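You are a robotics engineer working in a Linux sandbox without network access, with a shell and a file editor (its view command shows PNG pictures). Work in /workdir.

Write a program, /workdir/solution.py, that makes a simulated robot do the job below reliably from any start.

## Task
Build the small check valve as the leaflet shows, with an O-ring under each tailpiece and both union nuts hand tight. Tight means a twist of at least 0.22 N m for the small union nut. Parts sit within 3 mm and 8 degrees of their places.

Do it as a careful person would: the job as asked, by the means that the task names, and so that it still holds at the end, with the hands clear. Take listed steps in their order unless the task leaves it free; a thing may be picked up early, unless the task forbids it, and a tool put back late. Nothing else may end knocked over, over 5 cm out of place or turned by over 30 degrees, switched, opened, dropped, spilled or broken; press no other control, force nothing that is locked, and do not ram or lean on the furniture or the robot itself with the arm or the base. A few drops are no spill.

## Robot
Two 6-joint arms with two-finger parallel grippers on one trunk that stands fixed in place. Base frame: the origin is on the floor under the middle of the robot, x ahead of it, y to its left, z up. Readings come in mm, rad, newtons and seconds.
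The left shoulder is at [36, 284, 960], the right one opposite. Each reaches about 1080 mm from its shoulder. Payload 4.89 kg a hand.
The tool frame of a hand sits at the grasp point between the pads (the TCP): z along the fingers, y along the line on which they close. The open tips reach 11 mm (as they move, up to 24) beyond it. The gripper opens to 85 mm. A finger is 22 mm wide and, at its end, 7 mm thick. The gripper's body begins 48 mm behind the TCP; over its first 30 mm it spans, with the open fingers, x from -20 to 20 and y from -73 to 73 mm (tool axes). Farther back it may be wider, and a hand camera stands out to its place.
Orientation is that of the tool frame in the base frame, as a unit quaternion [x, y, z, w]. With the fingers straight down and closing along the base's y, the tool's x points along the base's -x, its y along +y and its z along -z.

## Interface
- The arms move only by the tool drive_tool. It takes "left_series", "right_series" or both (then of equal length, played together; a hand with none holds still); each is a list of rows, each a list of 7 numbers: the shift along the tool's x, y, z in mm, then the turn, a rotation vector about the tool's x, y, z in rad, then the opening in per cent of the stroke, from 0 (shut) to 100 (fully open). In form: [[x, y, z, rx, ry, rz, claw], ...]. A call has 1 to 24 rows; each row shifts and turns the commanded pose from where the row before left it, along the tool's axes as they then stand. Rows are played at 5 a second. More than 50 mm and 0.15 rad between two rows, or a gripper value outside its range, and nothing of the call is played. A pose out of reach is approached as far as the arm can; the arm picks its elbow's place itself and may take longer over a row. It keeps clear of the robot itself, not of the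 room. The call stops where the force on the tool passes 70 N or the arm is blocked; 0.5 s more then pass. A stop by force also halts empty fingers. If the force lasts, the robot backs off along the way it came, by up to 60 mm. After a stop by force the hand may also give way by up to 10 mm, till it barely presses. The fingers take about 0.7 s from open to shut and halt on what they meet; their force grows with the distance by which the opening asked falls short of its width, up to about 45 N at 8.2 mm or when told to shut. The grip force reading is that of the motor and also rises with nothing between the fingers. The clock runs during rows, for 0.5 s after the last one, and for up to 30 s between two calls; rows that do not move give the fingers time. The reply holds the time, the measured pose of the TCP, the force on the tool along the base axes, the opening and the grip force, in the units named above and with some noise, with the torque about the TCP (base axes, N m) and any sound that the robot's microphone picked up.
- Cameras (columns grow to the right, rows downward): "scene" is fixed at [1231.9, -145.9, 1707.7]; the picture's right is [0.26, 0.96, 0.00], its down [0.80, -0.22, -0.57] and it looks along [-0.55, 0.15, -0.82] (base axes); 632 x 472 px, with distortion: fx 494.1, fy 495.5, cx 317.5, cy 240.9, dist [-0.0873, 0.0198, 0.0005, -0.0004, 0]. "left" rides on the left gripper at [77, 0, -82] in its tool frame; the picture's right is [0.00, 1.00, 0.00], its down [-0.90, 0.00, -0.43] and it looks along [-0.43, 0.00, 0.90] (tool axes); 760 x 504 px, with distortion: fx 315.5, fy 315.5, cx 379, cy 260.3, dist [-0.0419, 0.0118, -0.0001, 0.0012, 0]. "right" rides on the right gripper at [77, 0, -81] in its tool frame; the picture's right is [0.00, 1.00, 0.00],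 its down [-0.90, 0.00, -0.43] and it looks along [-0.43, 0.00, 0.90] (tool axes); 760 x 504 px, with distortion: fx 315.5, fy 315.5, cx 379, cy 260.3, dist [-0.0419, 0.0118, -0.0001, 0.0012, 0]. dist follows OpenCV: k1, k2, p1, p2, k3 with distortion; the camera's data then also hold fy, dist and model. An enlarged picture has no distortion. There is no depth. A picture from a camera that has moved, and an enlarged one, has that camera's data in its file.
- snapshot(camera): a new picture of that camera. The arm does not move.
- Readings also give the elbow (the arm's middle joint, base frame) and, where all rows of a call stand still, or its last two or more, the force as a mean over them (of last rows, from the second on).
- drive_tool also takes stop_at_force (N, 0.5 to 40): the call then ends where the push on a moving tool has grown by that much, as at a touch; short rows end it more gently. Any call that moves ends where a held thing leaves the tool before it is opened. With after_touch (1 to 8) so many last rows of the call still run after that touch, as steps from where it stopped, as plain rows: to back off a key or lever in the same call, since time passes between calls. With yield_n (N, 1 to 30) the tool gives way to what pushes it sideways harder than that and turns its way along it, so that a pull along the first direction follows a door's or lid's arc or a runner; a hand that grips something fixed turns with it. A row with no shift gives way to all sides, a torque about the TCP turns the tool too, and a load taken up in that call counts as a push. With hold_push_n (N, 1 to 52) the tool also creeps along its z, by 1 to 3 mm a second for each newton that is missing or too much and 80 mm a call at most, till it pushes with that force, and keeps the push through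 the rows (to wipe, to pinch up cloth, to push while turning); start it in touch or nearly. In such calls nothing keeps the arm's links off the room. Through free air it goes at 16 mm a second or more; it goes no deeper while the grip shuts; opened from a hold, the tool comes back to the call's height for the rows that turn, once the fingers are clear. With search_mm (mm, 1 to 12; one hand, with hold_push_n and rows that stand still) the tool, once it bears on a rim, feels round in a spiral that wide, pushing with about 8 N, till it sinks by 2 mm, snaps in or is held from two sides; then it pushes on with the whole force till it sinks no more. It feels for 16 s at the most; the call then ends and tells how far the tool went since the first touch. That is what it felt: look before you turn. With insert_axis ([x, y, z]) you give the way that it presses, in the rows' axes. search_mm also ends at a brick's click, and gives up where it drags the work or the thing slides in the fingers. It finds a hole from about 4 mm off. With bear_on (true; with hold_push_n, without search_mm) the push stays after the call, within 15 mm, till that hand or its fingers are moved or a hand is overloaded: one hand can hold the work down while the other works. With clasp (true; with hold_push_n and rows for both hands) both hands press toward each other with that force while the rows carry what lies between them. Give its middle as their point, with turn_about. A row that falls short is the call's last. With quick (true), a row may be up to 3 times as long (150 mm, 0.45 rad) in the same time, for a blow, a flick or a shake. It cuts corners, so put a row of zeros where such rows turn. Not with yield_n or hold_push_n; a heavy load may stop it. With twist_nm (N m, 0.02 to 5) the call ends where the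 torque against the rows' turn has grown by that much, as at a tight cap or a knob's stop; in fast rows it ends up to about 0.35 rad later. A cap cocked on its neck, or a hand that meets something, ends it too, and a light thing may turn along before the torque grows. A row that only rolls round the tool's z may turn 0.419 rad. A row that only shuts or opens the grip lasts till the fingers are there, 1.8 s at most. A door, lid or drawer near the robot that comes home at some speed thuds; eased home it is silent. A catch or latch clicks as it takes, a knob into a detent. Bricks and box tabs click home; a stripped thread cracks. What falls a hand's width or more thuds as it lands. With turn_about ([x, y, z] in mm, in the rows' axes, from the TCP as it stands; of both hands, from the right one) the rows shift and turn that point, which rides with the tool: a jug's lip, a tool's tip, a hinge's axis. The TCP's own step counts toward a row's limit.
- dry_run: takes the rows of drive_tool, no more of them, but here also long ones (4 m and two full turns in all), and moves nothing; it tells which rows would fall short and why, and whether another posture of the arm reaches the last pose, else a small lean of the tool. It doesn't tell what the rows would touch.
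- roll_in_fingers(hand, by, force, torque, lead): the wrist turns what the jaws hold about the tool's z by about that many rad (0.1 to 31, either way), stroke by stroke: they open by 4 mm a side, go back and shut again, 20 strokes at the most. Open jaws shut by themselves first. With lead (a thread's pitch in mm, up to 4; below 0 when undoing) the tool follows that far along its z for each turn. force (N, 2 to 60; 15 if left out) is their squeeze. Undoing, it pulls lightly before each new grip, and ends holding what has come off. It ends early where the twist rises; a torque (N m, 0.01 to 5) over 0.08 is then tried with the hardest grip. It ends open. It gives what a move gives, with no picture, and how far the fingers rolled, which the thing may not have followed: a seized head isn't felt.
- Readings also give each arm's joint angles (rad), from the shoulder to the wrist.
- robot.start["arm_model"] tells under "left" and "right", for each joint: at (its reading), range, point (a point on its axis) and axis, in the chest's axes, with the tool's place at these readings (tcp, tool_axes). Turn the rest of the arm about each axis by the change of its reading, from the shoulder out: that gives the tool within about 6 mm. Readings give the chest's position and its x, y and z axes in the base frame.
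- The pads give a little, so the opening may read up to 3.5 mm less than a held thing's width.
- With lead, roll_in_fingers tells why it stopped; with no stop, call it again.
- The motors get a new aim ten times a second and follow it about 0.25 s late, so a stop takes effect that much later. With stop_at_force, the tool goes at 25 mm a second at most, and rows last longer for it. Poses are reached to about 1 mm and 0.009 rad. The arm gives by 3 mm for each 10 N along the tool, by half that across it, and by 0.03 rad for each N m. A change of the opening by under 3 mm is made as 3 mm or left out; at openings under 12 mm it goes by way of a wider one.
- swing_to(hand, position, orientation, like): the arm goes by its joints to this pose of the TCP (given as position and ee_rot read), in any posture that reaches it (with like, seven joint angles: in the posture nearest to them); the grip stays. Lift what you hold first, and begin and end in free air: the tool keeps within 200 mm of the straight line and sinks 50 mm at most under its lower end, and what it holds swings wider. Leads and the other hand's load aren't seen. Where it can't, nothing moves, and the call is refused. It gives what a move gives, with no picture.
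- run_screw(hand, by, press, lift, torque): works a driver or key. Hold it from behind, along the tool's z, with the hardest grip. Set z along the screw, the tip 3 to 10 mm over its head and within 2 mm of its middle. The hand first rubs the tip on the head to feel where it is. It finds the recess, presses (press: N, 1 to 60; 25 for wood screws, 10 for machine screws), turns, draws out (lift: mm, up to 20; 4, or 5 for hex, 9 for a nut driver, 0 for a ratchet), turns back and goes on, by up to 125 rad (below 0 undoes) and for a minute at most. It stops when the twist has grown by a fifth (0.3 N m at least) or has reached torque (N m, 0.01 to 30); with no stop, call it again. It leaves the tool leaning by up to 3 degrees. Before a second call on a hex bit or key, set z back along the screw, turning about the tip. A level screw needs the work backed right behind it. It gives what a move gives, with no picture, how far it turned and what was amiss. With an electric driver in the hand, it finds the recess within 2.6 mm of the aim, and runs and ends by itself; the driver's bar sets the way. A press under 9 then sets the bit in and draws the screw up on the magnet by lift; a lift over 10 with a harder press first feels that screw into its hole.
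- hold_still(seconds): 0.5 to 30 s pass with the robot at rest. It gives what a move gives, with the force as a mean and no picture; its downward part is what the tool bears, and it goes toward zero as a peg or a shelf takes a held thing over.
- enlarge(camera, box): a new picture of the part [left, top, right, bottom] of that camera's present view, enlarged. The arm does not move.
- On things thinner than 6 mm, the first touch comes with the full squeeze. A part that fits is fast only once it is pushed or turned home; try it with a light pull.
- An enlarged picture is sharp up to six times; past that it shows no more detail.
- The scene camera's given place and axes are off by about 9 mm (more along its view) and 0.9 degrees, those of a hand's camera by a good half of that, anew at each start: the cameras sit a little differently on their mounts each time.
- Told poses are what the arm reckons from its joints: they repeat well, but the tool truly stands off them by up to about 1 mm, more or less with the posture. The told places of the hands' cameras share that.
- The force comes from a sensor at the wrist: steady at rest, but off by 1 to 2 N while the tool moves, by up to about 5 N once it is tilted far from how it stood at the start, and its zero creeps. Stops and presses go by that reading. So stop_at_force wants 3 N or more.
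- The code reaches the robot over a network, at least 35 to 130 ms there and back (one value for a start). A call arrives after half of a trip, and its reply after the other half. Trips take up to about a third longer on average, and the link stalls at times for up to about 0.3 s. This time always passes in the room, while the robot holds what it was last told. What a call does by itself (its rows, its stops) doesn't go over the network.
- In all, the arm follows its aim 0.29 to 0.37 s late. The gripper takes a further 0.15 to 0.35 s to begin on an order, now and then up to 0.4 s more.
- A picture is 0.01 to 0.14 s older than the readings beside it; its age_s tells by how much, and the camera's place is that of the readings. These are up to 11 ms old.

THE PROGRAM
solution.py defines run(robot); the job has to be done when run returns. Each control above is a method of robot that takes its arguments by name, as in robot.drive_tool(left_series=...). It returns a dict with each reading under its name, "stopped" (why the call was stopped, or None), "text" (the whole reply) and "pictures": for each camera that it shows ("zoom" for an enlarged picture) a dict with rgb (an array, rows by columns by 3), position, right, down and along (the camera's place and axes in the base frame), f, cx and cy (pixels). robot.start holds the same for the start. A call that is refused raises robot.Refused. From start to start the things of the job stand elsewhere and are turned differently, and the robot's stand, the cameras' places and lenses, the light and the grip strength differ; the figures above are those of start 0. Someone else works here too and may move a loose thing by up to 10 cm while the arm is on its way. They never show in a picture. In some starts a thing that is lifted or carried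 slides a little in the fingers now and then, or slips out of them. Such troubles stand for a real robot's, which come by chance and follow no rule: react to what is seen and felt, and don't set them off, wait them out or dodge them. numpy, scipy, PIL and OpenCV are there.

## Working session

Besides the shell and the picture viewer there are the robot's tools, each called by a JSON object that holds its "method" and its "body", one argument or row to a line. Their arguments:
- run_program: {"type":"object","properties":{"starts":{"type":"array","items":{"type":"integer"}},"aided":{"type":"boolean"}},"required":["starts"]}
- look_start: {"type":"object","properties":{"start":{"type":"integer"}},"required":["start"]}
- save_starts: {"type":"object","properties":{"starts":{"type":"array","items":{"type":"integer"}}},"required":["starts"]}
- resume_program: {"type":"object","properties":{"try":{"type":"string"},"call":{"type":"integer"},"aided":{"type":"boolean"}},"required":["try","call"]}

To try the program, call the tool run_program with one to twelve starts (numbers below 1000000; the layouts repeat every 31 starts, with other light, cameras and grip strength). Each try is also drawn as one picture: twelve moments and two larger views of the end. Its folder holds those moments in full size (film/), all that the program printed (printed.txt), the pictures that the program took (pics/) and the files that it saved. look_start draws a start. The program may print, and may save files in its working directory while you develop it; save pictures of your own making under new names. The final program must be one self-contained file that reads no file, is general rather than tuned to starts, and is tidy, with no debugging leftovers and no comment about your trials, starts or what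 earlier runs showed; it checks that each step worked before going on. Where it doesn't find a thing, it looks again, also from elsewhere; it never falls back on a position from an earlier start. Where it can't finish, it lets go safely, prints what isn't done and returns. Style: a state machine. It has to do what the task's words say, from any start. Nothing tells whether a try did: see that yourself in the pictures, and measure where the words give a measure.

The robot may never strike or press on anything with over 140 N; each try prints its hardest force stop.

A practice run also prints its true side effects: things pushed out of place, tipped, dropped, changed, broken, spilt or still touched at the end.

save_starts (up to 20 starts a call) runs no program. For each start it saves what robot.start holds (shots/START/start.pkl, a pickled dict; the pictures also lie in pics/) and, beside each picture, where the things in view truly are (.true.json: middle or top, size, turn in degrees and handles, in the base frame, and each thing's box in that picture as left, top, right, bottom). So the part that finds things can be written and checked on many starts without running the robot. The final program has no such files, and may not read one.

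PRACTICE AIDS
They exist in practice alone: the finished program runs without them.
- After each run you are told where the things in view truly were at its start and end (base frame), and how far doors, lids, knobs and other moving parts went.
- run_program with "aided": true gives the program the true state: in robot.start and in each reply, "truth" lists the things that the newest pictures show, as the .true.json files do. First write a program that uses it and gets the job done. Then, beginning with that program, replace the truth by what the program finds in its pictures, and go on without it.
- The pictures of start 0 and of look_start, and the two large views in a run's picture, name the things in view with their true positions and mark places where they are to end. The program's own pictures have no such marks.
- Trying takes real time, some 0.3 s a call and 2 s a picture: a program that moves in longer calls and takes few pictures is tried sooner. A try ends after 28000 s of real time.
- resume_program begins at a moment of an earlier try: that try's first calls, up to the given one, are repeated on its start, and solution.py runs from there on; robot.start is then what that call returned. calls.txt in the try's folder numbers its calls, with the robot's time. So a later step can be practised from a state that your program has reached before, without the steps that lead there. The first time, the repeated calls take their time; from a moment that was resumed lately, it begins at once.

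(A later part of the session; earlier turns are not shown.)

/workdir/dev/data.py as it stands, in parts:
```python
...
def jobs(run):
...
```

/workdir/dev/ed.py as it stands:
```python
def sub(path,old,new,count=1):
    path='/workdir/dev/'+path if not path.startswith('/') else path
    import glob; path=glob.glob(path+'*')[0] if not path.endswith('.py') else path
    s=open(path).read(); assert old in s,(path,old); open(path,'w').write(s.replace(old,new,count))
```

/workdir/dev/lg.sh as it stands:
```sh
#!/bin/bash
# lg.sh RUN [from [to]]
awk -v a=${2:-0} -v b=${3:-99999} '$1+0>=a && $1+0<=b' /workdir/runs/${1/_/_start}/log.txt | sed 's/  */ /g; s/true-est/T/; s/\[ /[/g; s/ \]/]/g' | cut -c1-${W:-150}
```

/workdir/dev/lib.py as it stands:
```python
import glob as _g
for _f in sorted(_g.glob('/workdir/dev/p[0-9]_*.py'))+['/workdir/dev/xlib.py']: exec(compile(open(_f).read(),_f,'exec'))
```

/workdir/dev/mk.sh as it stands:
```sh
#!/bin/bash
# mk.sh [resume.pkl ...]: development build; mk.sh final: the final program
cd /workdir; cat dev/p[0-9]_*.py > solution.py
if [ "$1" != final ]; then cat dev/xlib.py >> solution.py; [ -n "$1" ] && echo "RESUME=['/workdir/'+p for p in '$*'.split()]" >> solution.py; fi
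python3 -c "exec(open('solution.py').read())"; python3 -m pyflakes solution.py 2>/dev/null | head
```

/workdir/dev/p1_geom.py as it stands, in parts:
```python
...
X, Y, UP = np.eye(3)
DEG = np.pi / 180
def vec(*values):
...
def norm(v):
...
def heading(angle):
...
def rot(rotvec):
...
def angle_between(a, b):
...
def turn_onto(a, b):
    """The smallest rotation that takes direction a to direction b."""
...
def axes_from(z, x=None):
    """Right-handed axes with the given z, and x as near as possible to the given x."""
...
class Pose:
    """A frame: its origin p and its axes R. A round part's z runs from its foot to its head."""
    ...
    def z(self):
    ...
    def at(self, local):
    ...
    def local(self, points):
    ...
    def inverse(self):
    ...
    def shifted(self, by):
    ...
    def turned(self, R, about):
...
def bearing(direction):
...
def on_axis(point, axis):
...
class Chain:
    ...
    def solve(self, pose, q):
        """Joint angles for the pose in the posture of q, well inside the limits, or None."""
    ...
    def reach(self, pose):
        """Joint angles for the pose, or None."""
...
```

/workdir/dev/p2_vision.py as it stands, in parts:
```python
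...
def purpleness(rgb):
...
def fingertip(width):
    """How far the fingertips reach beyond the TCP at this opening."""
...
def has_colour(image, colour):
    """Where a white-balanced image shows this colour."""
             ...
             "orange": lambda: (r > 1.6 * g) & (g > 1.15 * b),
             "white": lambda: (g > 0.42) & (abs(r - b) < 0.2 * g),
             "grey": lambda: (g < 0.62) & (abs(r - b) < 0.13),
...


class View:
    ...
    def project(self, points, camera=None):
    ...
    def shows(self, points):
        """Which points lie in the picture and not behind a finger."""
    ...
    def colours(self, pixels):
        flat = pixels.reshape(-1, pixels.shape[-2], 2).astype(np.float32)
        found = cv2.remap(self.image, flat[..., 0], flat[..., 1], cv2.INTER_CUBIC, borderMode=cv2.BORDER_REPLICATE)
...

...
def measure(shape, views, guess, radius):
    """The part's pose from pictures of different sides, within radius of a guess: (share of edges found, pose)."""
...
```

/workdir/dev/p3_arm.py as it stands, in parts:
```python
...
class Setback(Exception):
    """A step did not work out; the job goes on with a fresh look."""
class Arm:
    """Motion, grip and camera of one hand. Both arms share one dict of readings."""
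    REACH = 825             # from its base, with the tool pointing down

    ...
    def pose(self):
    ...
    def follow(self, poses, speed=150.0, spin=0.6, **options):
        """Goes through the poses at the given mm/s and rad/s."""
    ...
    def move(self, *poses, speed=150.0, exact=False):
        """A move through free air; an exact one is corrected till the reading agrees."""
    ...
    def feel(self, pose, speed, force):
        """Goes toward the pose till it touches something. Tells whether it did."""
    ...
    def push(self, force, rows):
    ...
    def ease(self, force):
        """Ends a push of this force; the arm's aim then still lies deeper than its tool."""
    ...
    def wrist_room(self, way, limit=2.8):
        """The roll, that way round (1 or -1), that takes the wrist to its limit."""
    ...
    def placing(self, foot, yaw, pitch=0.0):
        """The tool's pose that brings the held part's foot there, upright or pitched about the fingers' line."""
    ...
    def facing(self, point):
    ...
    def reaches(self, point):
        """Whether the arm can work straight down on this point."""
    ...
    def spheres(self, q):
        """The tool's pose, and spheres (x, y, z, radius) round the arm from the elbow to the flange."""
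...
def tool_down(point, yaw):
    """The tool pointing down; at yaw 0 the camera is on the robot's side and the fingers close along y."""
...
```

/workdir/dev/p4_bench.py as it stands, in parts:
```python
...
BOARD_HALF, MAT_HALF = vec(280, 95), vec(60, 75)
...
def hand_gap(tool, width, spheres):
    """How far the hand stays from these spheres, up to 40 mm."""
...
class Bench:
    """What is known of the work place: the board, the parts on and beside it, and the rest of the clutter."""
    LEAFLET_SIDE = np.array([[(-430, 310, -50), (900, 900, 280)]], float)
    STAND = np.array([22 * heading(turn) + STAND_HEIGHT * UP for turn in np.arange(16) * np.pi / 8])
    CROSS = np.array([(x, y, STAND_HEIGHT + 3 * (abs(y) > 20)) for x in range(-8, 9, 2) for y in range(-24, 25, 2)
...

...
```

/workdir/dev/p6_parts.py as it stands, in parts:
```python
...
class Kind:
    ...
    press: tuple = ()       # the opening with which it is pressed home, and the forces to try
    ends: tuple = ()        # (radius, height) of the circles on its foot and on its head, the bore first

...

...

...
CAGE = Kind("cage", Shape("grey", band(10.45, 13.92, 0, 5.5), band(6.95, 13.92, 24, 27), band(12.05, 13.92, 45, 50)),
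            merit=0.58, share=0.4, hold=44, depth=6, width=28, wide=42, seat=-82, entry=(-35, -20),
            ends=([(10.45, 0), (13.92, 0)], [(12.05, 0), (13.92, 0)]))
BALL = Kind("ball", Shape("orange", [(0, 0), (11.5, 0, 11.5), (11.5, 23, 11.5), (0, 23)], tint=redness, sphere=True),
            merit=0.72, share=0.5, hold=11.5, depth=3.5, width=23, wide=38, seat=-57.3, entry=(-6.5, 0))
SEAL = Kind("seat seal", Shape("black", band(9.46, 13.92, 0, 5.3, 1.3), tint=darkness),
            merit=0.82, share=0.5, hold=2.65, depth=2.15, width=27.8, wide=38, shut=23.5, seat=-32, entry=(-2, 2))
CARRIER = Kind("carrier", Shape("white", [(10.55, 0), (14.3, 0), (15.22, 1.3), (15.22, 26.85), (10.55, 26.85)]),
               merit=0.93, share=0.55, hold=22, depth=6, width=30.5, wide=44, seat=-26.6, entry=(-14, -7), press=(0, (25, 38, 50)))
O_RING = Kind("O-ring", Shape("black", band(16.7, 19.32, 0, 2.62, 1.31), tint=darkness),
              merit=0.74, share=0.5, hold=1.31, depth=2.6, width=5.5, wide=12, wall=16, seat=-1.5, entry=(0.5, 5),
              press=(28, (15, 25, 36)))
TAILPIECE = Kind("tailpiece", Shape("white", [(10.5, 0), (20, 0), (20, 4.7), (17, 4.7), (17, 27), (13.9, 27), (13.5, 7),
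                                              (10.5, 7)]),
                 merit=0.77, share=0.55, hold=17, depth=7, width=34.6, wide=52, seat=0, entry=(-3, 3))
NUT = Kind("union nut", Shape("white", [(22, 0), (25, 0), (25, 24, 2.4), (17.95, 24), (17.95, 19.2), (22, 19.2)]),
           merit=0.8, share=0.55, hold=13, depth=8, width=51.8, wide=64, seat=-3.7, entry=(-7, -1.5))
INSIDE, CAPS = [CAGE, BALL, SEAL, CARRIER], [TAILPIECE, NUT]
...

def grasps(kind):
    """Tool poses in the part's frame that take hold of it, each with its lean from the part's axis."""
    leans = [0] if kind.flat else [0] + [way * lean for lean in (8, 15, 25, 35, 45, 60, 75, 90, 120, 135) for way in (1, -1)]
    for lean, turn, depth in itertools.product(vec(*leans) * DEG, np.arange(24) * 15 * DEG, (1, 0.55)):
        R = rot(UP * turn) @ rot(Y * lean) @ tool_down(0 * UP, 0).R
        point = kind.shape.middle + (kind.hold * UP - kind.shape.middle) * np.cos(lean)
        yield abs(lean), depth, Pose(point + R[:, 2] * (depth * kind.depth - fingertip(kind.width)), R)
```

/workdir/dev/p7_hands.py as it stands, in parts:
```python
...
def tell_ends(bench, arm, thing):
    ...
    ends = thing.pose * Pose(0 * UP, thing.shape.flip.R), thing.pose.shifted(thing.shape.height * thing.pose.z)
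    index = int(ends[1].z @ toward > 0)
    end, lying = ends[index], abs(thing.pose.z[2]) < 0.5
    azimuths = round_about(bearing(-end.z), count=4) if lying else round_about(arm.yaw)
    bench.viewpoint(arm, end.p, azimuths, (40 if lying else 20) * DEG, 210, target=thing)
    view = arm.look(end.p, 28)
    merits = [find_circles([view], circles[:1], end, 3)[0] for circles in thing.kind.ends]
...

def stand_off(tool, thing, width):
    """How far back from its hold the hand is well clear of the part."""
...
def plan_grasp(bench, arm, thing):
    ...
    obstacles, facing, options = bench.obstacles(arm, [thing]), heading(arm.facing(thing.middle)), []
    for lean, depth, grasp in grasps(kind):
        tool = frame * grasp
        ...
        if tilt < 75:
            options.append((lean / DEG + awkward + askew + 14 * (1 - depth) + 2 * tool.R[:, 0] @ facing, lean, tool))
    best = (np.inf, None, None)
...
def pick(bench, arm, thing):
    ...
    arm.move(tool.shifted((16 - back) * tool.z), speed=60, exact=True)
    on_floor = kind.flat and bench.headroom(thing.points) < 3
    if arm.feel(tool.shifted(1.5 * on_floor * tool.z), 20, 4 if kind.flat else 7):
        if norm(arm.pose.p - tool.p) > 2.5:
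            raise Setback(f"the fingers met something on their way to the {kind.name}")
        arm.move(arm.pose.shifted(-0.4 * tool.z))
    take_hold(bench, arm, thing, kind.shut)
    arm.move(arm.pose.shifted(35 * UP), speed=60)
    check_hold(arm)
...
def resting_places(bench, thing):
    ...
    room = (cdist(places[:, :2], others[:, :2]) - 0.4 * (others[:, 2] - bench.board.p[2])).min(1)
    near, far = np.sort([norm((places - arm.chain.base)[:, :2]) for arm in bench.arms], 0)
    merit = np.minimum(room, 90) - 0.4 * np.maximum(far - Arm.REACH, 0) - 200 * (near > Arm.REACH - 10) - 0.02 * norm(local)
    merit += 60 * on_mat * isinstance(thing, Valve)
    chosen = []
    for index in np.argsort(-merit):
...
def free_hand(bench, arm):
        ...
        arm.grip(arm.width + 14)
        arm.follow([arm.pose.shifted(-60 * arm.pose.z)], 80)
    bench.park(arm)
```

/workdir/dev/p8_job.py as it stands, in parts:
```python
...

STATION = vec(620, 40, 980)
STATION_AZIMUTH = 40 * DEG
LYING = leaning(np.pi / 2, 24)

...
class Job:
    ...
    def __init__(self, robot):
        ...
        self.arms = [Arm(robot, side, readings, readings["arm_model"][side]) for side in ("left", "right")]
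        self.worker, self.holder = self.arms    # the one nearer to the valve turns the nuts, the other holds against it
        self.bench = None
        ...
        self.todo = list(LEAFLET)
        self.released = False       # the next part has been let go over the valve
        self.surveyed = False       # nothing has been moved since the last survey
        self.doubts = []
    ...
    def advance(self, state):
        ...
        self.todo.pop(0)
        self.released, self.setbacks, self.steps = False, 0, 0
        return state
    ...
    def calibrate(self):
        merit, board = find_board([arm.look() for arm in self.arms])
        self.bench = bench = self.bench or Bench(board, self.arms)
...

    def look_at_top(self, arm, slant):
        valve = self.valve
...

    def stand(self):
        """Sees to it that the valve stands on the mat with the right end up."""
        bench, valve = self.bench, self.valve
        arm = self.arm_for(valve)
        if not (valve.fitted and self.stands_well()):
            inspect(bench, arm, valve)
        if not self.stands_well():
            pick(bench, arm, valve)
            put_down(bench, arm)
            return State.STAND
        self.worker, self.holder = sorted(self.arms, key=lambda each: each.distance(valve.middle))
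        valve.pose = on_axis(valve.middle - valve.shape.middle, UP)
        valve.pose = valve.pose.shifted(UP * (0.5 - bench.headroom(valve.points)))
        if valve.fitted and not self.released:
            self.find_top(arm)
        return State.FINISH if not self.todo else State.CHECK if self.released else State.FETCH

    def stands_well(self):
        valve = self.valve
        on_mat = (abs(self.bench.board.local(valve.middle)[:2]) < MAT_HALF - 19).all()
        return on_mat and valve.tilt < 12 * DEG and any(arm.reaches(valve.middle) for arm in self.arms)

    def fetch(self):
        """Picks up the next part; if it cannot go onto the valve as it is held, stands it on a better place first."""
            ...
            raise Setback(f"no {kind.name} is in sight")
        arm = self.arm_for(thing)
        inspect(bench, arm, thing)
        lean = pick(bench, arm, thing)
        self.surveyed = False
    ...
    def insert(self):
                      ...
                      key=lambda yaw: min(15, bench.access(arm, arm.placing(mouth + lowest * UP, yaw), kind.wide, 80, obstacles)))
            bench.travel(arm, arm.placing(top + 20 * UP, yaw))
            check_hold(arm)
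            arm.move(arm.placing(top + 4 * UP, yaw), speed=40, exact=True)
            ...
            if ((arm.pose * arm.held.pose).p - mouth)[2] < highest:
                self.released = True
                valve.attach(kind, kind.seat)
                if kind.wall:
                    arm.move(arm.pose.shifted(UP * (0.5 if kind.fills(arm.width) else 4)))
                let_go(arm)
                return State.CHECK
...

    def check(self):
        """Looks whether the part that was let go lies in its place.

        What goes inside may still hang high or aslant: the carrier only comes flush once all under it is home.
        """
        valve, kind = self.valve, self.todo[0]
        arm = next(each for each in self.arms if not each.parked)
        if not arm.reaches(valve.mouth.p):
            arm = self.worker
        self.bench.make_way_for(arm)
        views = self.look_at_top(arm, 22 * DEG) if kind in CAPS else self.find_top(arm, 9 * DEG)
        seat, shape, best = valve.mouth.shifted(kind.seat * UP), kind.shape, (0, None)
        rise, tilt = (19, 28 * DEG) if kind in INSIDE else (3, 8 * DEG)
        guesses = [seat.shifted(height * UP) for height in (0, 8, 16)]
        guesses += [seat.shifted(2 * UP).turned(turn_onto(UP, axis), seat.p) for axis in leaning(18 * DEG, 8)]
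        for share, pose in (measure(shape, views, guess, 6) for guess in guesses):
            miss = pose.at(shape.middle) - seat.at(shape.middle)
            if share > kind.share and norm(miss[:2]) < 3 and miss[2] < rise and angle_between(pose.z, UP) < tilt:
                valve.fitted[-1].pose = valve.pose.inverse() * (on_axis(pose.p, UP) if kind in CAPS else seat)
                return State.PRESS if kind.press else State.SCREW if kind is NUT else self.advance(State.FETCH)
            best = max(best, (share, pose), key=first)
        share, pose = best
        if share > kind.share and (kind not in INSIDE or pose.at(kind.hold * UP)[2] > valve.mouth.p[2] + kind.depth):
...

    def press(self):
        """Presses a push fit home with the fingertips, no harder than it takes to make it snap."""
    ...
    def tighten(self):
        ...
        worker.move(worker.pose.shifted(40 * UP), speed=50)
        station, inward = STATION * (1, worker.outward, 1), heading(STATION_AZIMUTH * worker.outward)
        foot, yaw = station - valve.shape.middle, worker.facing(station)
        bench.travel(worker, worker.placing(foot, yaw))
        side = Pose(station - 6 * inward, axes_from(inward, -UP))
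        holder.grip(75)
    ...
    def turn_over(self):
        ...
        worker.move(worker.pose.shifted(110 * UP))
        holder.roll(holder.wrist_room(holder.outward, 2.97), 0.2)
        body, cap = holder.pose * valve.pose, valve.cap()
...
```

View /workdir/start0/pics/000_scene.png

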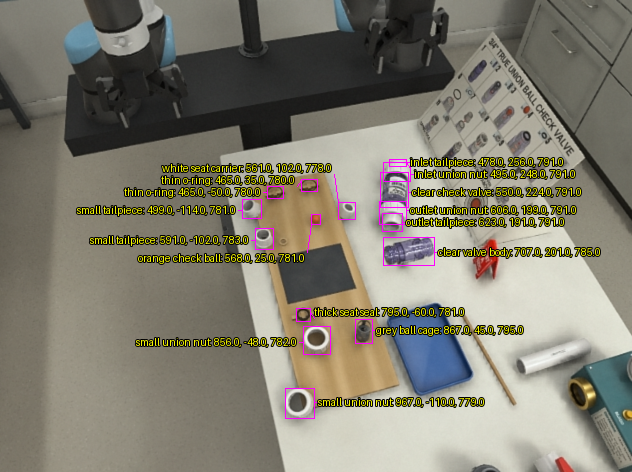

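```bash
cd /workdir; cat > /tmp/t.py <<'E'
exec(open('/workdir/dev/data.py').read())
import collections
def why(bench,arm,thing):
    kind, frame, own = thing.kind, upright_frame(bench, thing), dots(thing.points); ob=bench.obstacles(arm,[thing]); C=collections.defaultdict(collections.Counter)
    for lean,depth,g in grasps(kind):
        tool=frame*g; L=round(lean/DEG); back=stand_off(tool,thing,kind.wide)
        if angle_between(tool.z,-UP)>75*DEG: continue
        q=arm.chain.reach(tool)
        if q is None: C[L]['reach']+=1; continue
        if hand_gap(tool,kind.wide,own)<1.5: C[L]['own']+=1; continue
        if bench.hand_headroom(tool,kind.width)<1.2: C[L]['floor']+=1; continue
        if abs(q[5])>2.8: C[L]['wrist']+=1; continue
        if any(arm.chain.solve(e,q) is None for e in (tool.shifted(-back*tool.z),tool.shifted(40*UP))): C[L]['ends']+=1; continue
        t,links=arm.spheres(q)
        if sphere_gap(links,ob)<7: C[L]['links']+=1; continue
        if bench.headroom(links[:,:3]-links[:,3:]*UP)<7: C[L]['linkfloor']+=1; continue
        if bench.arm_gap(arm,q,ob)<7: C[L]['leaflet']+=1; continue
        if min(hand_gap(tool.shifted(-s*back*tool.z),kind.wide,ob) for s in(0,.5,1))<=2: C[L]['hand']+=1; continue
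        C[L]['OK']+=1
    for L in C: print('  ',arm.side,L,dict(C[L]))
if __name__=='__main__':
    J=[j for j,st,n,nv in jobs('/workdir/runs/037_start71') if st is State.RECOVER][1]
    nut=next(t for t in J.bench.things if t.kind is NUT); print(nut.middle)
    for a in J.arms: why(J.bench,a,nut)
    J=[j for j,st,n,nv in jobs('/workdir/runs/037_start68') if st is State.RECOVER][0]
    print(J.valve.middle,J.valve.pose.z,[(t.kind.name,t.middle.round()) for t in J.bench.things if norm(t.middle-J.valve.middle)<130])
    c=J.bench.clutter; c=c[norm(c-J.valve.middle)<75]; print(len(c)); print(c[np.argsort(cdist(c,J.valve.points).min(1))][:8].round())
    for a in J.arms[:1]: why(J.bench,a,J.valve)
E
cp /tmp/t.py dev/why.py; python3 /tmp/t.py; W=170 dev/lg.sh 037_68 134 160; python3 dev/show.py 3 500 037_68 21 22 30
```

```text
[1014.3   112.08  772.32]
   left 0 {'reach': 48}
   left 8 {'reach': 96}
   left 15 {'reach': 96}
   left 25 {'reach': 78, 'floor': 9, 'leaflet': 8, 'wrist': 1}
   left 35 {'reach': 70, 'floor': 13, 'links': 6, 'wrist': 2, 'leaflet': 5}
   left 45 {'reach': 66, 'floor': 19, 'links': 8, 'wrist': 2, 'leaflet': 1}
   left 60 {'reach': 68, 'floor': 28}
   left 75 {'reach': 48}
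   right 0 {'reach': 48}
   right 8 {'reach': 96}
   right 15 {'reach': 96}
   right 25 {'reach': 96}
   right 35 {'reach': 96}
   right 45 {'reach': 96}
   right 60 {'reach': 96}
   right 75 {'reach': 48}
[536.17 150.04 785.08] [-0.62  0.79 -0.01] [('body', array([536., 150., 785.])), ('tailpiece', array([481.,  98., 780.]))]
318
[[550. 192. 779.]
 [541. 129. 779.]
 [547. 162. 818.]
 [544. 195. 800.]
 [574. 108. 779.]
 [502. 182. 782.]
 [541. 135. 776.]
 [505. 179. 782.]]
   left 25 {'floor': 12, 'reach': 10, 'linkfloor': 6}
   left 35 {'floor': 24, 'reach': 8, 'leaflet': 4}
   left 45 {'leaflet': 8, 'floor': 26, 'reach': 2}
   left 60 {'leaflet': 8, 'floor': 26, 'reach': 2}
   left 75 {'leaflet': 12, 'floor': 24}
   left 90 {'leaflet': 16, 'floor': 20}
   left 120 {'hand': 10, 'floor': 22, 'reach': 2, 'wrist': 2}
   left 135 {'hand': 7, 'floor': 26, 'reach': 2, 'wrist': 1}
140 321s measure INLET_UP [39, 40] 0.38 [567.5 108.6 784.9] d [1.2 0.5 -1.3] [-0.61 0.79 -0.03] T [0.3 -0.8 1.9] t90
144 329s circles 10.5 [41] 1.52 [567.9 108.9 784.2] d [0.4 0.3]
144 329s circles 15.67 [41] 0.88 [568.2 109.2 786.7] d [0.7 0.6]
144 329s grasp right cost 242 lean 135 tilt 45 0.8s
148 338s pick INLET_UP 42 0.29 d(tool) [-1.2 0.3 1.1] [41.1 -0.3] w 64.5 T [-0.4 -1.2 3.4] t90
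150 343s feel pick False short [0.3 0.2 -0.1] at [547.7 130.6 793.6] w 64.5
155 353s feel put_down True short [-0. 0.3 8.] at [716.1 14.9 806.] w 49.1
157 356s == STAND cage
```

View /tmp/a.png

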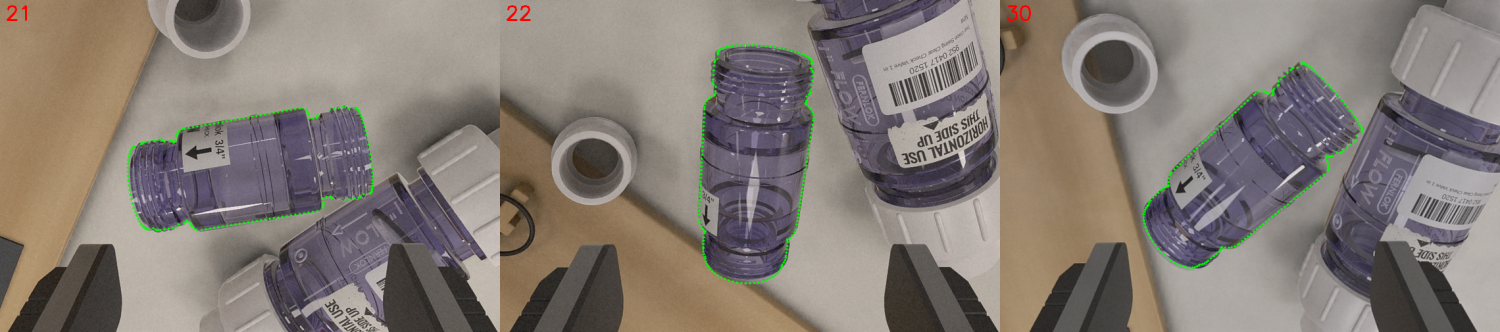

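```bash
cd /workdir; cat > /tmp/t.py <<'E'
exec(open('/workdir/dev/data.py').read())
NEXT={CAGE:BALL,BALL:SEAL,SEAL:CARRIER,CARRIER:O_RING,O_RING:TAILPIECE,TAILPIECE:NUT}
FACE={CAGE:(13,50),BALL:(4,22.3),SEAL:(11.7,5.3),CARRIER:(13,26.85),O_RING:(18,1.5),TAILPIECE:(18.6,4.7),NUT:(21,24)}
def frac(kind,views,mouth,refine=True):
    seat=mouth.shifted(kind.seat*UP)
    if kind is not O_RING:
        share,pose=measure(kind.shape,views,seat,6)
        if norm((pose.p-seat.p)[:2])<3: seat=pose
    r,h=FACE[kind]; P=seat.at(np.array([r*heading(a)+h*UP for a in np.arange(48)*np.pi/24]))
    c=np.concatenate([v.colours(v.project(P))[v.shows(P)] for v in views])
    return np.mean(has_colour(c,kind.shape.colour)&(purpleness(c)<35)),np.median(c,0)
def one(r):
    out=[]; R=records(r); seen=set()
    for job,state,n,nv in jobs(r):
        if not job.todo: continue
        k=job.todo[0]; key=(state,k,len(job.todo))
        if key in seen: continue
        seen.add(key)
        if state is State.CHECK or (state is State.INSERT and k is CAGE):
            rec=[x for x in R if x['name']=='circles' and x['views']==[nv+1,nv+2]]
            mouth=rec[0]['out'][1] if rec else job.valve.mouth
            try: views=[view(r,nv+1),view(r,nv+2)]
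            except Exception: continue
            if state is State.INSERT: out.append((k.name,'absent',*frac(CAGE,views,mouth))); continue
            out.append((k.name,'there',*frac(k,views,mouth)))
            if k in NEXT: out.append((NEXT[k].name,'absent',*frac(NEXT[k],views,mouth)))
    return out
res=sum(map(one,sorted(glob.glob('/workdir/runs/037_start*'))+['/workdir/runs/036_start44']),[])
for name in ('cage','ball','seat seal','carrier','O-ring','tailpiece','union nut'):
    for w in ('there','absent'):
        c=np.array([x[3] for x in res if x[:2]==(name,w)])
        print(name,w,np.sort([round(float(x[2]),2) for x in res if x[:2]==(name,w)]),c.min(0).round(),c.max(0).round())
E
time OMP_NUM_THREADS=1 python3 /tmp/t.py
```

```text
cage there [0.67 0.74 0.75 0.84 0.86 0.91 0.93 0.93 0.94 0.94 0.95 1.   1.  ] [65. 67. 72.] [ 95. 100. 108.]
cage absent [0.09 0.14 0.16 0.19 0.19 0.2  0.21 0.21 0.22 0.25 0.27 0.27 0.28] [53. 47. 57.] [83. 72. 77.]
ball there [0. 0. 0. 0. 0. 0. 0. 0. 0. 0. 0. 0. 0.] [131.  63.  39.] [174.  87.  58.]
ball absent [0. 0. 0. 0. 0. 0. 0. 0. 0. 0. 0. 0. 0.] [33. 34. 36.] [57. 57. 59.]
seat seal there [0.83 1.   1.   1.   1.   1.   1.   1.   1.   1.   1.   1.   1.  ] [34. 32. 33.] [50. 51. 54.]
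seat seal absent [0.17 0.23 0.26 0.29 0.3  0.36 0.39 0.41 0.42 0.43 0.44 0.46 0.59] [61. 34. 19.] [85. 72. 71.]
carrier there [0.05 1.   1.   1.   1.   1.   1.   1.   1.   1.   1.   1.   1.  ] [165. 165. 173.] [201. 204. 213.]
carrier absent [0.04 0.06 0.08 0.09 0.09 0.12 0.14 0.15 0.15 0.2  0.2  0.22 0.22] [61. 53. 52.] [79. 65. 64.]
O-ring there [0. 1. 1. 1. 1. 1. 1. 1. 1. 1. 1. 1.] [28. 28. 29.] [49. 43. 71.]
O-ring absent [0. 0. 0. 0. 0. 0. 0. 0. 0. 0. 0. 0. 0.] [46. 41. 60.] [56. 51. 80.]
tailpiece there [0.44 0.83 0.85 0.98 1.   1.   1.   1.   1.   1.  ] [128. 127. 133.] [158. 166. 180.]
tailpiece absent [0.   0.   0.03 0.03 0.03 0.03 0.12 0.19 0.19 0.32 0.33 0.33] [37. 35. 44.] [71. 64. 84.]
union nut there [0.   0.01 1.   1.   1.   1.   1.   1.   1.  ] [153. 171. 179.] [189. 192. 203.]
union nut absent [0.4  0.42 0.42 0.46 0.47 0.47 0.49 0.57 0.61 0.62] [136. 119.  95.] [164. 154. 166.]
real	0m26.179s
user	0m22.762s
sys	0m0.937s
```

```bash
cd /workdir; sed -i 's/np.mean(has_colour(c,kind.shape.colour)&(purpleness(c)<35))/np.mean(has_colour(c,kind.shape.colour)\&((purpleness(c)<35)|(kind.shape.colour in ("white","orange"))))/' /tmp/t.py; cat >> /tmp/t.py <<'E'
print([(x[0],x[3].round()) for x in res if x[1]=='there' and x[2]<.5])
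E
OMP_NUM_THREADS=1 python3 /tmp/t.py | cut -c1-200; grep -n "has_colour" dev/p*.py
```

```text
cage there [0.67 0.74 0.75 0.84 0.86 0.91 0.93 0.93 0.94 0.94 0.95 1.   1.  ] [65. 67. 72.] [ 95. 100. 108.]
cage absent [0.09 0.14 0.16 0.19 0.19 0.2  0.21 0.21 0.22 0.25 0.27 0.27 0.28] [53. 47. 57.] [83. 72. 77.]
ball there [0.73 0.88 0.89 0.89 0.89 0.89 0.91 0.91 0.92 0.93 0.93 0.94 0.96] [131.  63.  39.] [174.  87.  58.]
ball absent [0.   0.   0.   0.   0.   0.   0.   0.   0.   0.   0.   0.   0.06] [33. 34. 36.] [57. 57. 59.]
seat seal there [0.83 1.   1.   1.   1.   1.   1.   1.   1.   1.   1.   1.   1.  ] [34. 32. 33.] [50. 51. 54.]
seat seal absent [0.17 0.23 0.26 0.29 0.3  0.36 0.39 0.41 0.42 0.43 0.44 0.46 0.59] [61. 34. 19.] [85. 72. 71.]
carrier there [0.05 1.   1.   1.   1.   1.   1.   1.   1.   1.   1.   1.   1.  ] [165. 165. 173.] [201. 204. 213.]
carrier absent [0.05 0.09 0.1  0.12 0.12 0.16 0.18 0.19 0.2  0.22 0.25 0.25 0.25] [61. 53. 52.] [79. 65. 64.]
O-ring there [0. 1. 1. 1. 1. 1. 1. 1. 1. 1. 1. 1.] [28. 28. 29.] [49. 43. 71.]
O-ring absent [0. 0. 0. 0. 0. 0. 0. 0. 0. 0. 0. 0. 0.] [46. 41. 60.] [56. 51. 80.]
tailpiece there [0.44 0.83 0.85 0.98 1.   1.   1.   1.   1.   1.  ] [128. 127. 133.] [158. 166. 180.]
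tailpiece absent [0.   0.01 0.03 0.03 0.09 0.1  0.19 0.19 0.2  0.35 0.35 0.4 ] [37. 35. 44.] [71. 64. 84.]
union nut there [0.   0.01 1.   1.   1.   1.   1.   1.   1.  ] [153. 171. 179.] [189. 192. 203.]
union nut absent [0.4  0.42 0.42 0.46 0.47 0.47 0.49 0.57 0.61 0.64] [136. 119.  95.] [164. 154. 166.]
[('O-ring', array([49., 43., 71.], dtype=float32)), ('carrier', array([169., 192., 209.], dtype=float32)), ('tailpiece', array([147., 166., 180.], dtype=float32)), ('union nut', array([153., 174., 190
dev/p2_vision.py:130:def has_colour(image, colour):
dev/p5_survey.py:76:            self._maps[colour] = has_colour(self.image, colour) * self.shown
```

```bash
cd /workdir; cat > /tmp/e.py <<'E'
exec(open('/workdir/dev/ed.py').read())
sub('p2_','(abs(r - b) < 0.2 * g)','(abs(r - b) < 0.28 * g)')
sub('p2_','''flat = pixels.reshape(-1, pixels.shape[-2], 2).astype(np.float32)''','''flat = np.clip(pixels, -9e3, 9e3).reshape(-1, pixels.shape[-2], 2).astype(np.float32)''')
sub('p3_','REACH = 825 ','REACH = 845 ')
sub('p4_','''    LEAFLET_SIDE = np.array([[(-430, 310, -50), (900, 900, 280)]], float)
''','''    LEAFLET_SIDE = np.array([[(-430, 310, -50), (900, 900, 100)], [(-430, 380, -50), (70, 900, 190)],
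                             [(-430, 445, -50), (70, 900, 280)], [(330, 310, -50), (900, 900, 280)]], float)
''')
sub('p6_','''    ends: tuple = ()  ''','''    face: tuple = ()        # (radius, height) of a circle on it that shows its colour when it is in place
    ends: tuple = ()  ''')
sub('p6_','''seat=-82, entry=(-35, -20),
            ends''','''seat=-82, entry=(-35, -20),
            face=(13, 50), ends''')
sub('p6_','seat=-57.3, entry=(-6.5, 0))','seat=-57.3, entry=(-6.5, 0),\n            face=(4, 22.3))')
sub('p6_','seat=-32, entry=(-2, 2))','seat=-32, entry=(-2, 2),\n            face=(11.7, 5.3))')
sub('p6_','entry=(-14, -7), press=(0, (25, 38, 50)))','entry=(-14, -7),\n               face=(13, 26.85), press=(0, (25, 38, 50)))')
sub('p6_','press=(28, (15, 25, 36)))','face=(18, 1.5), press=(28, (15, 25, 36)))')
sub('p6_','seat=0, entry=(-3, 3))','seat=0, entry=(-3, 3),\n                 face=(18.6, 4.7))')
sub('p6_','seat=-3.7, entry=(-7, -1.5))','seat=-3.7, entry=(-7, -1.5),\n           face=(21, 24))')
s=open('/workdir/dev/p6_parts.py').read(); s=s[:s.index('def grasps(kind)')]+'''def grasps(kind):
    """Tool poses in the part's frame that take hold of it, each with its lean from the part's axis and its drawback."""
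    leans = np.outer((1, -1), (8, 15, 25, 35, 45, 52, 60, 75, 90, 120, 135)).ravel()
    holds = [(1, 0), (0.55, 0), (0.55, 0.2), (1, 0.2), (1, -0.2)]
    for lean, (depth, shift) in itertools.product(np.r_[0, [] if kind.flat else leans] * DEG, holds):
        if shift and (abs(lean) < 40 * DEG or kind is BALL):
            continue
        height = (kind.hold - kind.shape.middle[2]) * np.cos(lean) + shift * kind.shape.height * abs(np.sin(lean))
        for turn in np.arange(24) * 15 * DEG:
            R = rot(UP * turn) @ rot(Y * lean) @ tool_down(0 * UP, 0).R
            point = kind.shape.middle + height * UP + R[:, 2] * (depth * kind.depth - fingertip(kind.width))
            yield abs(lean), 14 * (1 - depth) + 60 * abs(shift), Pose(point, R)
'''
open('/workdir/dev/p6_parts.py','w').write(s)
sub('p7_','for lean, depth, grasp in grasps(kind):','for lean, drawback, grasp in grasps(kind):')
sub('p7_','lean / DEG + awkward + askew + 14 * (1 - depth) + 2','lean / DEG + drawback + awkward + askew + 2')
sub('p7_','''    on_floor = kind.flat and bench.headroom(thing.points) < 3
    if arm.feel(tool.shifted(1.5 * on_floor * tool.z), 20, 4 if kind.flat else 7):
        if norm(arm.pose.p - tool.p) > 2.5:
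            raise Setback(f"the fingers met something on their way to the {kind.name}")
        arm.move(arm.pose.shifted(-0.4 * tool.z))
    take_hold(bench, arm, thing, kind.shut)
''','''    on_floor = kind.flat and bench.hand_headroom(tool, kind.wide) < 2
    deeper = 3 if on_floor else 1 if kind.wall else 0
    touched = arm.feel(tool.shifted(deeper * tool.z), 10 if deeper else 20, 3 if kind.flat else 7)
    if touched and (tool.p - arm.pose.p) @ tool.z > 2.5:
        raise Setback(f"the fingers met something on their way to the {kind.name}")
    if on_floor and kind.wall:
        arm.push(15, 4)
        arm.opening = 0
        arm.push(15, 7)
        arm.ease(15)
    elif touched and not kind.wall:
        arm.move(arm.pose.shifted(-0.4 * tool.z))
    take_hold(bench, arm, thing, kind.shut)
''')
sub('p7_','''    near, far = np.sort([norm((places - arm.chain.base)[:, :2]) for arm in bench.arms], 0)
    merit = np.minimum(room, 90) - 0.4 * np.maximum(far - Arm.REACH, 0) - 200 * (near > Arm.REACH - 10) - 0.02 * norm(local)
    merit += 60 * on_mat * isinstance(thing, Valve)
''','''    left, right = (norm((places - arm.chain.base)[:, :2]) - Arm.REACH + 20 for arm in bench.arms)
    needed = left if isinstance(thing, Valve) else np.minimum(left, right)
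    merit = np.minimum(room, 90) - 0.4 * (np.maximum(left, 0) + np.maximum(right, 0)) - 200 * (needed > 12)
    merit += 100 * on_mat * isinstance(thing, Valve) - 0.02 * norm(local)
''')
sub('p7_','''        arm.follow([arm.pose.shifted(-60 * arm.pose.z)], 80)
    bench.park(arm)''','''        arm.follow([arm.pose.shifted(-60 * arm.pose.z)], 80)
    for _ in range(3):
        try:
            return bench.park(arm)
        except Setback:
            arm.follow([arm.pose.shifted(70 * UP)], 80)''')
sub('p7_','''def stand_off(tool''','''def shows_colour(kind, views, pose):
    """The share of the part's upper face that has its colour, if it lay at this pose."""
    radius, height = kind.face
    points = pose.at(np.array([radius * heading(turn) + height * UP for turn in np.arange(48) * np.pi / 24]))
    colours = np.concatenate([view.colours(view.project(points))[view.shows(points)] for view in views])
    right = has_colour(colours, kind.shape.colour)
    if kind.shape.colour in ("grey", "black"):
        right &= (purpleness(colours) < 35) & ~has_colour(colours, "orange")
    return right.sum() / max(len(right), 12)


def find_at_seat(kind, views, seat):
    """Looks for the part at and about its seat. Gives its pose, or None, and whether that is in place.

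    What goes inside may still hang high or aslant: the carrier only comes flush once all under it is home.
    """
    if kind is O_RING and shows_colour(kind, views, seat) > 0.8:
        return seat, True
    shape, best = kind.shape, (0, None)
    heights, rise, tilt = ((0, 8, 16), 19, 28 * DEG) if kind in INSIDE else ((0, -5, -10), 3, 8 * DEG)
    guesses = [seat.shifted(height * UP) for height in heights]
    guesses += [seat.shifted(2 * UP).turned(turn_onto(UP, axis), seat.p) for axis in leaning(18 * DEG, 8)]
    for share, pose in (measure(shape, views, guess, 6) for guess in guesses):
        if share > 0.9 * kind.share and shows_colour(kind, views, pose) > 0.6:
            miss = pose.at(shape.middle) - seat.at(shape.middle)
            if kind is not O_RING and norm(miss[:2]) < 3 and miss[2] < rise and angle_between(pose.z, UP) < tilt:
                return pose, True
            best = max(best, (share, pose), key=first)
    return best[1], False


def stand_off(tool''')
sub('p8_','''# the one nearer to the valve turns the nuts, the other holds against it''','''# the left hand turns the nuts, the right one holds against it''')
sub('p8_','''        self.released = False       # the next part has been let go over the valve
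''','''        self.offered = False        # the next part has been over the mouth, and so may be in its place
''')
sub('p8_','self.released, self.setbacks, self.steps = False, 0, 0','self.offered, self.setbacks, self.steps = False, 0, 0')
sub('p8_','''    def look_at_top(self''','''    def examine(self, thing):
        """Measures the thing with the arm that takes it best, and gives that arm."""
        for _ in range(2):
            arm = self.arm_for(thing)
            inspect(self.bench, arm, thing)
            if thing is self.valve and self.stands_well() or plan_grasp(self.bench, arm, thing)[2]:
                break
        return arm

    def look_at_top(self''')
s=open('/workdir/dev/p8_job.py').read()
a,b=s.index('    def stand(self):'),s.index('    def fetch(self):')
s=s[:a]+'''    def stand(self):
        """Sees to it that the valve stands on the mat with the right end up."""
        bench, valve = self.bench, self.valve
        if not (valve.fitted and self.stands_well()):
            arm = self.examine(valve)
            if not self.stands_well():
                pick(bench, arm, valve)
                put_down(bench, arm)
                return State.STAND
        valve.pose = on_axis(valve.middle - valve.shape.middle, UP)
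        valve.pose = valve.pose.shifted(UP * (0.5 - bench.headroom(valve.points)))
        if self.offered:
            return State.CHECK
        if valve.fitted:
            self.find_top(self.arm_at_valve())
        return State.FETCH if self.todo else State.FINISH

    def stands_well(self):
        valve = self.valve
        on_mat = (abs(self.bench.board.local(valve.middle)[:2]) < MAT_HALF - 19).all()
        return on_mat and valve.tilt < 12 * DEG and self.worker.reaches(valve.middle)

'''+s[b:]
a,b=s.index('    def check(self):'),s.index('    def press(self):')
s=s[:a]+'''    def check(self):
        """Looks whether the part that was let go, or has slipped out, lies in its place."""
        valve, kind, arm = self.valve, self.todo[0], self.arm_at_valve()
        self.expect_in_place()
        views = self.look_at_top(arm, 22 * DEG) if kind in CAPS else self.find_top(arm, 9 * DEG)
        seat = valve.mouth.shifted(kind.seat * UP)
        pose, in_place = find_at_seat(kind, views, seat)
        if in_place:
            valve.fitted[-1].pose = valve.pose.inverse() * (on_axis(pose.p, UP) if kind in CAPS else seat)
            return State.PRESS if kind.press else State.SCREW if kind is NUT else self.advance(State.FETCH)
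        if pose and (kind not in INSIDE or pose.at(kind.hold * UP)[2] > valve.mouth.p[2] + kind.depth):
            self.bench.add(Thing(kind, pose))
        elif not self.surveyed:
            raise Setback(f"the {kind.name} is not in its place")
        valve.fitted.pop()
        return State.FETCH

    def expect_in_place(self):
        if len(self.valve.fitted) + len(self.todo) == len(LEAFLET):
            self.valve.attach(self.todo[0], self.todo[0].seat)

'''+s[b:]
open('/workdir/dev/p8_job.py','w').write(s)
sub('p8_','''    def examine(self''','''    def arm_at_valve(self):
        """The arm that is out already, if it reaches the valve, else the worker."""
        arm = next((each for each in self.arms if not each.parked and each.reaches(self.valve.mouth.p)), self.worker)
        self.bench.make_way_for(arm)
        return arm

    def examine(self''')
sub('p8_','''        arm = self.arm_for(thing)
        inspect(bench, arm, thing)
        lean''','''        arm = self.examine(thing)
        lean''')
sub('p8_','''            bench.travel(arm, arm.placing(top + 20 * UP, yaw))
''','''            self.offered = True
            bench.travel(arm, arm.placing(top + 20 * UP, yaw))
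''')
sub('p8_','''                self.released = True
                valve.attach(kind, kind.seat)
                if kind.wall:
                    arm.move(arm.pose.shifted(UP * (0.5 if kind.fills(arm.width) else 4)))
''','''                self.expect_in_place()
                if kind.wall:
                    arm.move(arm.pose.shifted(UP * (0.5 if kind.fills(arm.width) else 4)))
''')
sub('p8_','''        arm = next(each for each in self.arms if not each.parked)
        opening''','''        arm = self.arm_at_valve()
        opening''')
sub('p8_','''        station, inward = STATION * (1, worker.outward, 1), heading(STATION_AZIMUTH * worker.outward)
        foot, yaw = station - valve.shape.middle, worker.facing(station)''','''        foot, yaw = STATION - valve.shape.middle, worker.facing(STATION)''')
sub('p8_','side = Pose(station - 6 * inward, axes_from(inward, -UP))','side = Pose(STATION - 6 * INWARD, axes_from(INWARD, -UP))')
sub('p8_','''STATION = vec(620, 40, 980)
STATION_AZIMUTH = 40 * DEG
''','''STATION, INWARD = vec(620, 40, 980), heading(40 * DEG)      # where the holder takes the valve, and from which side
''')
sub('p8_','holder.wrist_room(holder.outward, 2.97)','holder.wrist_room(-1, 2.97)')
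sub('p8_','merit, board = find_board','_, board = find_board')
sub('p7_','''    index = int(ends[1].z @ toward > 0)
    end, lying = ends[index], abs(thing.pose.z[2]) < 0.5
    azimuths = round_about(bearing(-end.z), count=4) if lying else round_about(arm.yaw)
    bench.viewpoint(arm, end.p, azimuths, (40 if lying else 20) * DEG, 210, target=thing)
    view''','''    index, lying = int(ends[1].z @ toward > 0), abs(thing.pose.z[2]) < 0.5

    def face(end):
        azimuths = round_about(bearing(-end.z), count=4) if lying else round_about(arm.yaw)
        bench.viewpoint(arm, end.p, azimuths, (40 if lying else 20) * DEG, 210, target=thing)
        return end

    try:
        end = face(ends[index])
    except Setback:
        if not lying:
            raise
        index = 1 - index
        end = face(ends[index])
    view''')
E
python3 /tmp/e.py && dev/mk.sh; sed -i 's/for lean,depth,g in grasps/for lean,_,g in grasps/' dev/why.py; cat dev/lib.py; python3 dev/why.py; grep -n "outward" dev/p3_arm.py | head -3; cat dev/p5_survey.py | sed -n 95,190p
```

```text
import glob as _g
for _f in sorted(_g.glob('/workdir/dev/p[0-9]_*.py'))+['/workdir/dev/xlib.py']: exec(compile(open(_f).read(),_f,'exec'))
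[1014.3   112.08  772.32]
   left 0 {'reach': 48}
   left 8 {'reach': 96}
   left 15 {'reach': 96}
   left 25 {'reach': 78, 'floor': 9, 'hand': 8, 'wrist': 1}
   left 35 {'reach': 70, 'floor': 13, 'links': 6, 'wrist': 2, 'hand': 5}
   left 45 {'reach': 165, 'floor': 38, 'links': 26, 'wrist': 6, 'hand': 5}
   left 52 {'reach': 165, 'floor': 60, 'wrist': 5, 'links': 8, 'hand': 2}
   left 60 {'reach': 170, 'floor': 58, 'links': 8, 'wrist': 4}
   left 75 {'reach': 120}
   right 0 {'reach': 48}
   right 8 {'reach': 96}
   right 15 {'reach': 96}
   right 25 {'reach': 96}
   right 35 {'reach': 96}
   right 45 {'reach': 240}
   right 52 {'reach': 240}
   right 60 {'reach': 240}
   right 75 {'reach': 120}
[536.17 150.04 785.08] [-0.62  0.79 -0.01] [('body', array([536., 150., 785.])), ('tailpiece', array([481.,  98., 780.]))]
318
[[550. 192. 779.]
 [541. 129. 779.]
 [547. 162. 818.]
 [544. 195. 800.]
 [574. 108. 779.]
 [502. 182. 782.]
 [541. 135. 776.]
 [505. 179. 782.]]
   left 25 {'floor': 12, 'reach': 10, 'linkfloor': 6}
   left 35 {'floor': 24, 'reach': 8, 'leaflet': 4}
   left 45 {'leaflet': 18, 'floor': 63, 'reach': 9}
   left 52 {'leaflet': 18, 'floor': 67, 'reach': 5}
   left 60 {'leaflet': 18, 'floor': 67, 'reach': 5}
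   left 75 {'leaflet': 28, 'floor': 60, 'hand': 2}
   left 90 {'hand': 32, 'floor': 52, 'leaflet': 4, 'OK': 2}
   left 120 {'hand': 22, 'floor': 58, 'reach': 6, 'wrist': 4}
   left 135 {'hand': 16, 'floor': 67, 'reach': 5, 'wrist': 2}
16:        self.outward = np.sign(self.chain.base[1])
17:        self.home = vec(0.45 * self.outward * self.chain.axes[0, 2], -0.05, 1.4, 1.6, np.pi / 2, 0)
        if shape.clear:
            outside = cells + 3 * normals
            colour = np.maximum(colour - gather(self.coloured(shape.colour), outside[::3]).mean(0), 0)
        return shown, edges / len(points), colour


def relief(groups):
    """Points of the edges on which both hands' sheets agree, and agree better than elsewhere on their sight lines."""
    sheets, heights, volume = sum(groups, []), np.arange(-12, 135, 3.0), []
    layers = {sheet: np.dstack([sheet.edges(darkness).real, sheet.edges(darkness).imag, sheet.shown]) for sheet in sheets}
    for height in heights:
        left, right = (sum(sheet.raised(layers[sheet], height) for sheet in group) for group in groups)
        pairs = left * right
        agreement = (pairs[..., 0] + pairs[..., 1]) / np.maximum(pairs[..., 2], 3)
        volume.append(cv2.GaussianBlur(agreement, (0, 0), 2)[::2, ::2] - height / 3000)
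    votes = np.zeros_like(volume)
    for sheet in sheets:
        best = np.max([sheet.raised(layer, height, back=True) for layer, height in zip(volume, heights)], 0)
        votes += [layer > 0.93 * sheet.raised(best, height) for layer, height in zip(volume, heights)]
    levels, rows, columns = np.nonzero((votes >= len(sheets) - 1) & (np.array(volume) > 0.08))
    return Sheet.places(2 * np.c_[columns, rows], heights[levels])


def leaning(angle, count):
    return [np.cos(angle) * UP + np.sin(angle) * heading(2 * np.pi * k / count) for k in range(count)]


class Survey:
    """Wide pictures of the work place from both hands, and the search for parts in them."""

    def __init__(self, bench, groups):
        boards = [refine_board(bench.board, group) for group in groups]
        between = boards[0].toward(boards[1], 0.5)
        self.bench, bench.board = bench, between.shifted(UP * (bench.board.p[2] - between.p[2]))
        sheets = [[Sheet(view, board) for view in group] for group, board in zip(groups, boards)]
        self.sheets, self.relief = sum(sheets, []), relief(sheets)
        self.relief = self.relief[(abs(self.relief[:, :2] - (30, 50)) < (420, 250)).all(1)]
        self.rise = bench.board.p[2] + self.relief[:, 2] - bench.floor(bench.board.at(self.relief), 4)

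    def clutter(self):
        """Points of what stands up from the floor. Stray ones are left out, the more strictly on the board's side."""
        points = self.relief[self.rise > 8]
        neighbours = KDTree(points).query_ball_point(points, 20, return_length=True)
        return self.bench.board.at(points[neighbours >= np.where(points[:, 1] > BOARD_HALF[1] + 5, 10, 60)])

    def merit(self, shape, pose, steps):
        """Moves the pose (board's frame) by up to half that many cells to where it suits best. Gives (merit, pose)."""
        shown, edges, colour = np.sum([sheet.agreement(shape, pose, steps) for sheet in self.sheets], 0)
        merits = (edges / np.maximum(shown, 2.5) + 0.15) * np.sqrt(colour / np.maximum(shown, 2.5))
        row, column = np.unravel_index(merits.argmax(), merits.shape)
        return merits.max(), pose.shifted(Sheet.CELL * vec(column - steps // 2, row - steps // 2, 0))

    def polish(self, shape, pose):
        pose = self.merit(shape, pose, 12)[1]
        turns = vec(-5, 0, 5) * DEG if abs(pose.z[2]) < 0.5 else [0]
        return max((self.merit(shape, pose.turned(rot(UP * turn), pose.at(shape.middle)), 6) for turn in turns), key=first)

    def bonus(self, thing, pose):
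        """What the white parts fitted to a thing add to its merit at this pose."""
        caps = [part for part in thing.fitted if part.kind in CAPS]
        return sum(max(0, self.merit(part.shape, pose * part.pose, 6)[0] / part.kind.merit - 0.5) for part in caps) / 2

    def tiles(self, shape):
        """Middles of the squares in which this part may lie, by its colour or by edges above the floor."""
        if shape.colour in ("purple", "orange"):
            votes = sum(sheet.raised(sheet.coloured(shape.colour), 15) for sheet in self.sheets)
            spots = Sheet.places(np.argwhere(votes > 1.9)[:, ::-1], 0)
        else:
            spots = self.relief[self.rise > min(shape.height - 8, 5)]
        size = Sheet.TILE * Sheet.CELL
        squares, counts = np.unique(np.concatenate([(spots[:, :2] + shift) // size for shift in (-8, 8)]), axis=0,
                                    return_counts=True)
        middles = np.c_[(squares + 0.5) * size, 0 * counts][counts > 3]
        return middles[(abs(middles[:, :2] - (30, 50)) < (430, 260)).all(1)]

    def candidates(self, thing, axes, count=6):
        """The best places, well apart, for the part resting with one of these axes: (merit, pose)."""
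        shape, board, found, best = thing.shape, self.bench.board, [], []
        for middle in self.tiles(shape):
            inside, near = (self.bench.floor(board.at(middle), margin) >= board.p[2] for margin in (-45, 45))
            floors = {-BOARD_THICKNESS: not inside, 0.5: near, STAND_HEIGHT: near and shape.height < STAND_HEIGHT}
            for axis, floor in itertools.product(axes, filter(floors.get, floors)):
                on_edge = 0.1 < abs(axis[2]) < 0.99
                if not on_edge or (near and floor < 0):
                    pose = on_axis(middle - axis * shape.height / 2, axis)
                    pose = pose.shifted(UP * (floor - pose.at(thing.hull)[:, 2].min()))
                    found.append(self.merit(shape, pose, Sheet.TILE))
        found = [self.polish(shape, pose) for _, pose in sorted(found, key=first)[-40:]]
        found = [(merit + self.bonus(thing, pose), pose) for merit, pose in found]
        for merit, pose in sorted(found, key=first, reverse=True):
            if all(norm((board * pose).at(shape.middle) - other.at(shape.middle)) > 18 for _, other in best):
                best.append((merit, board * pose))
        return best[:count]
```

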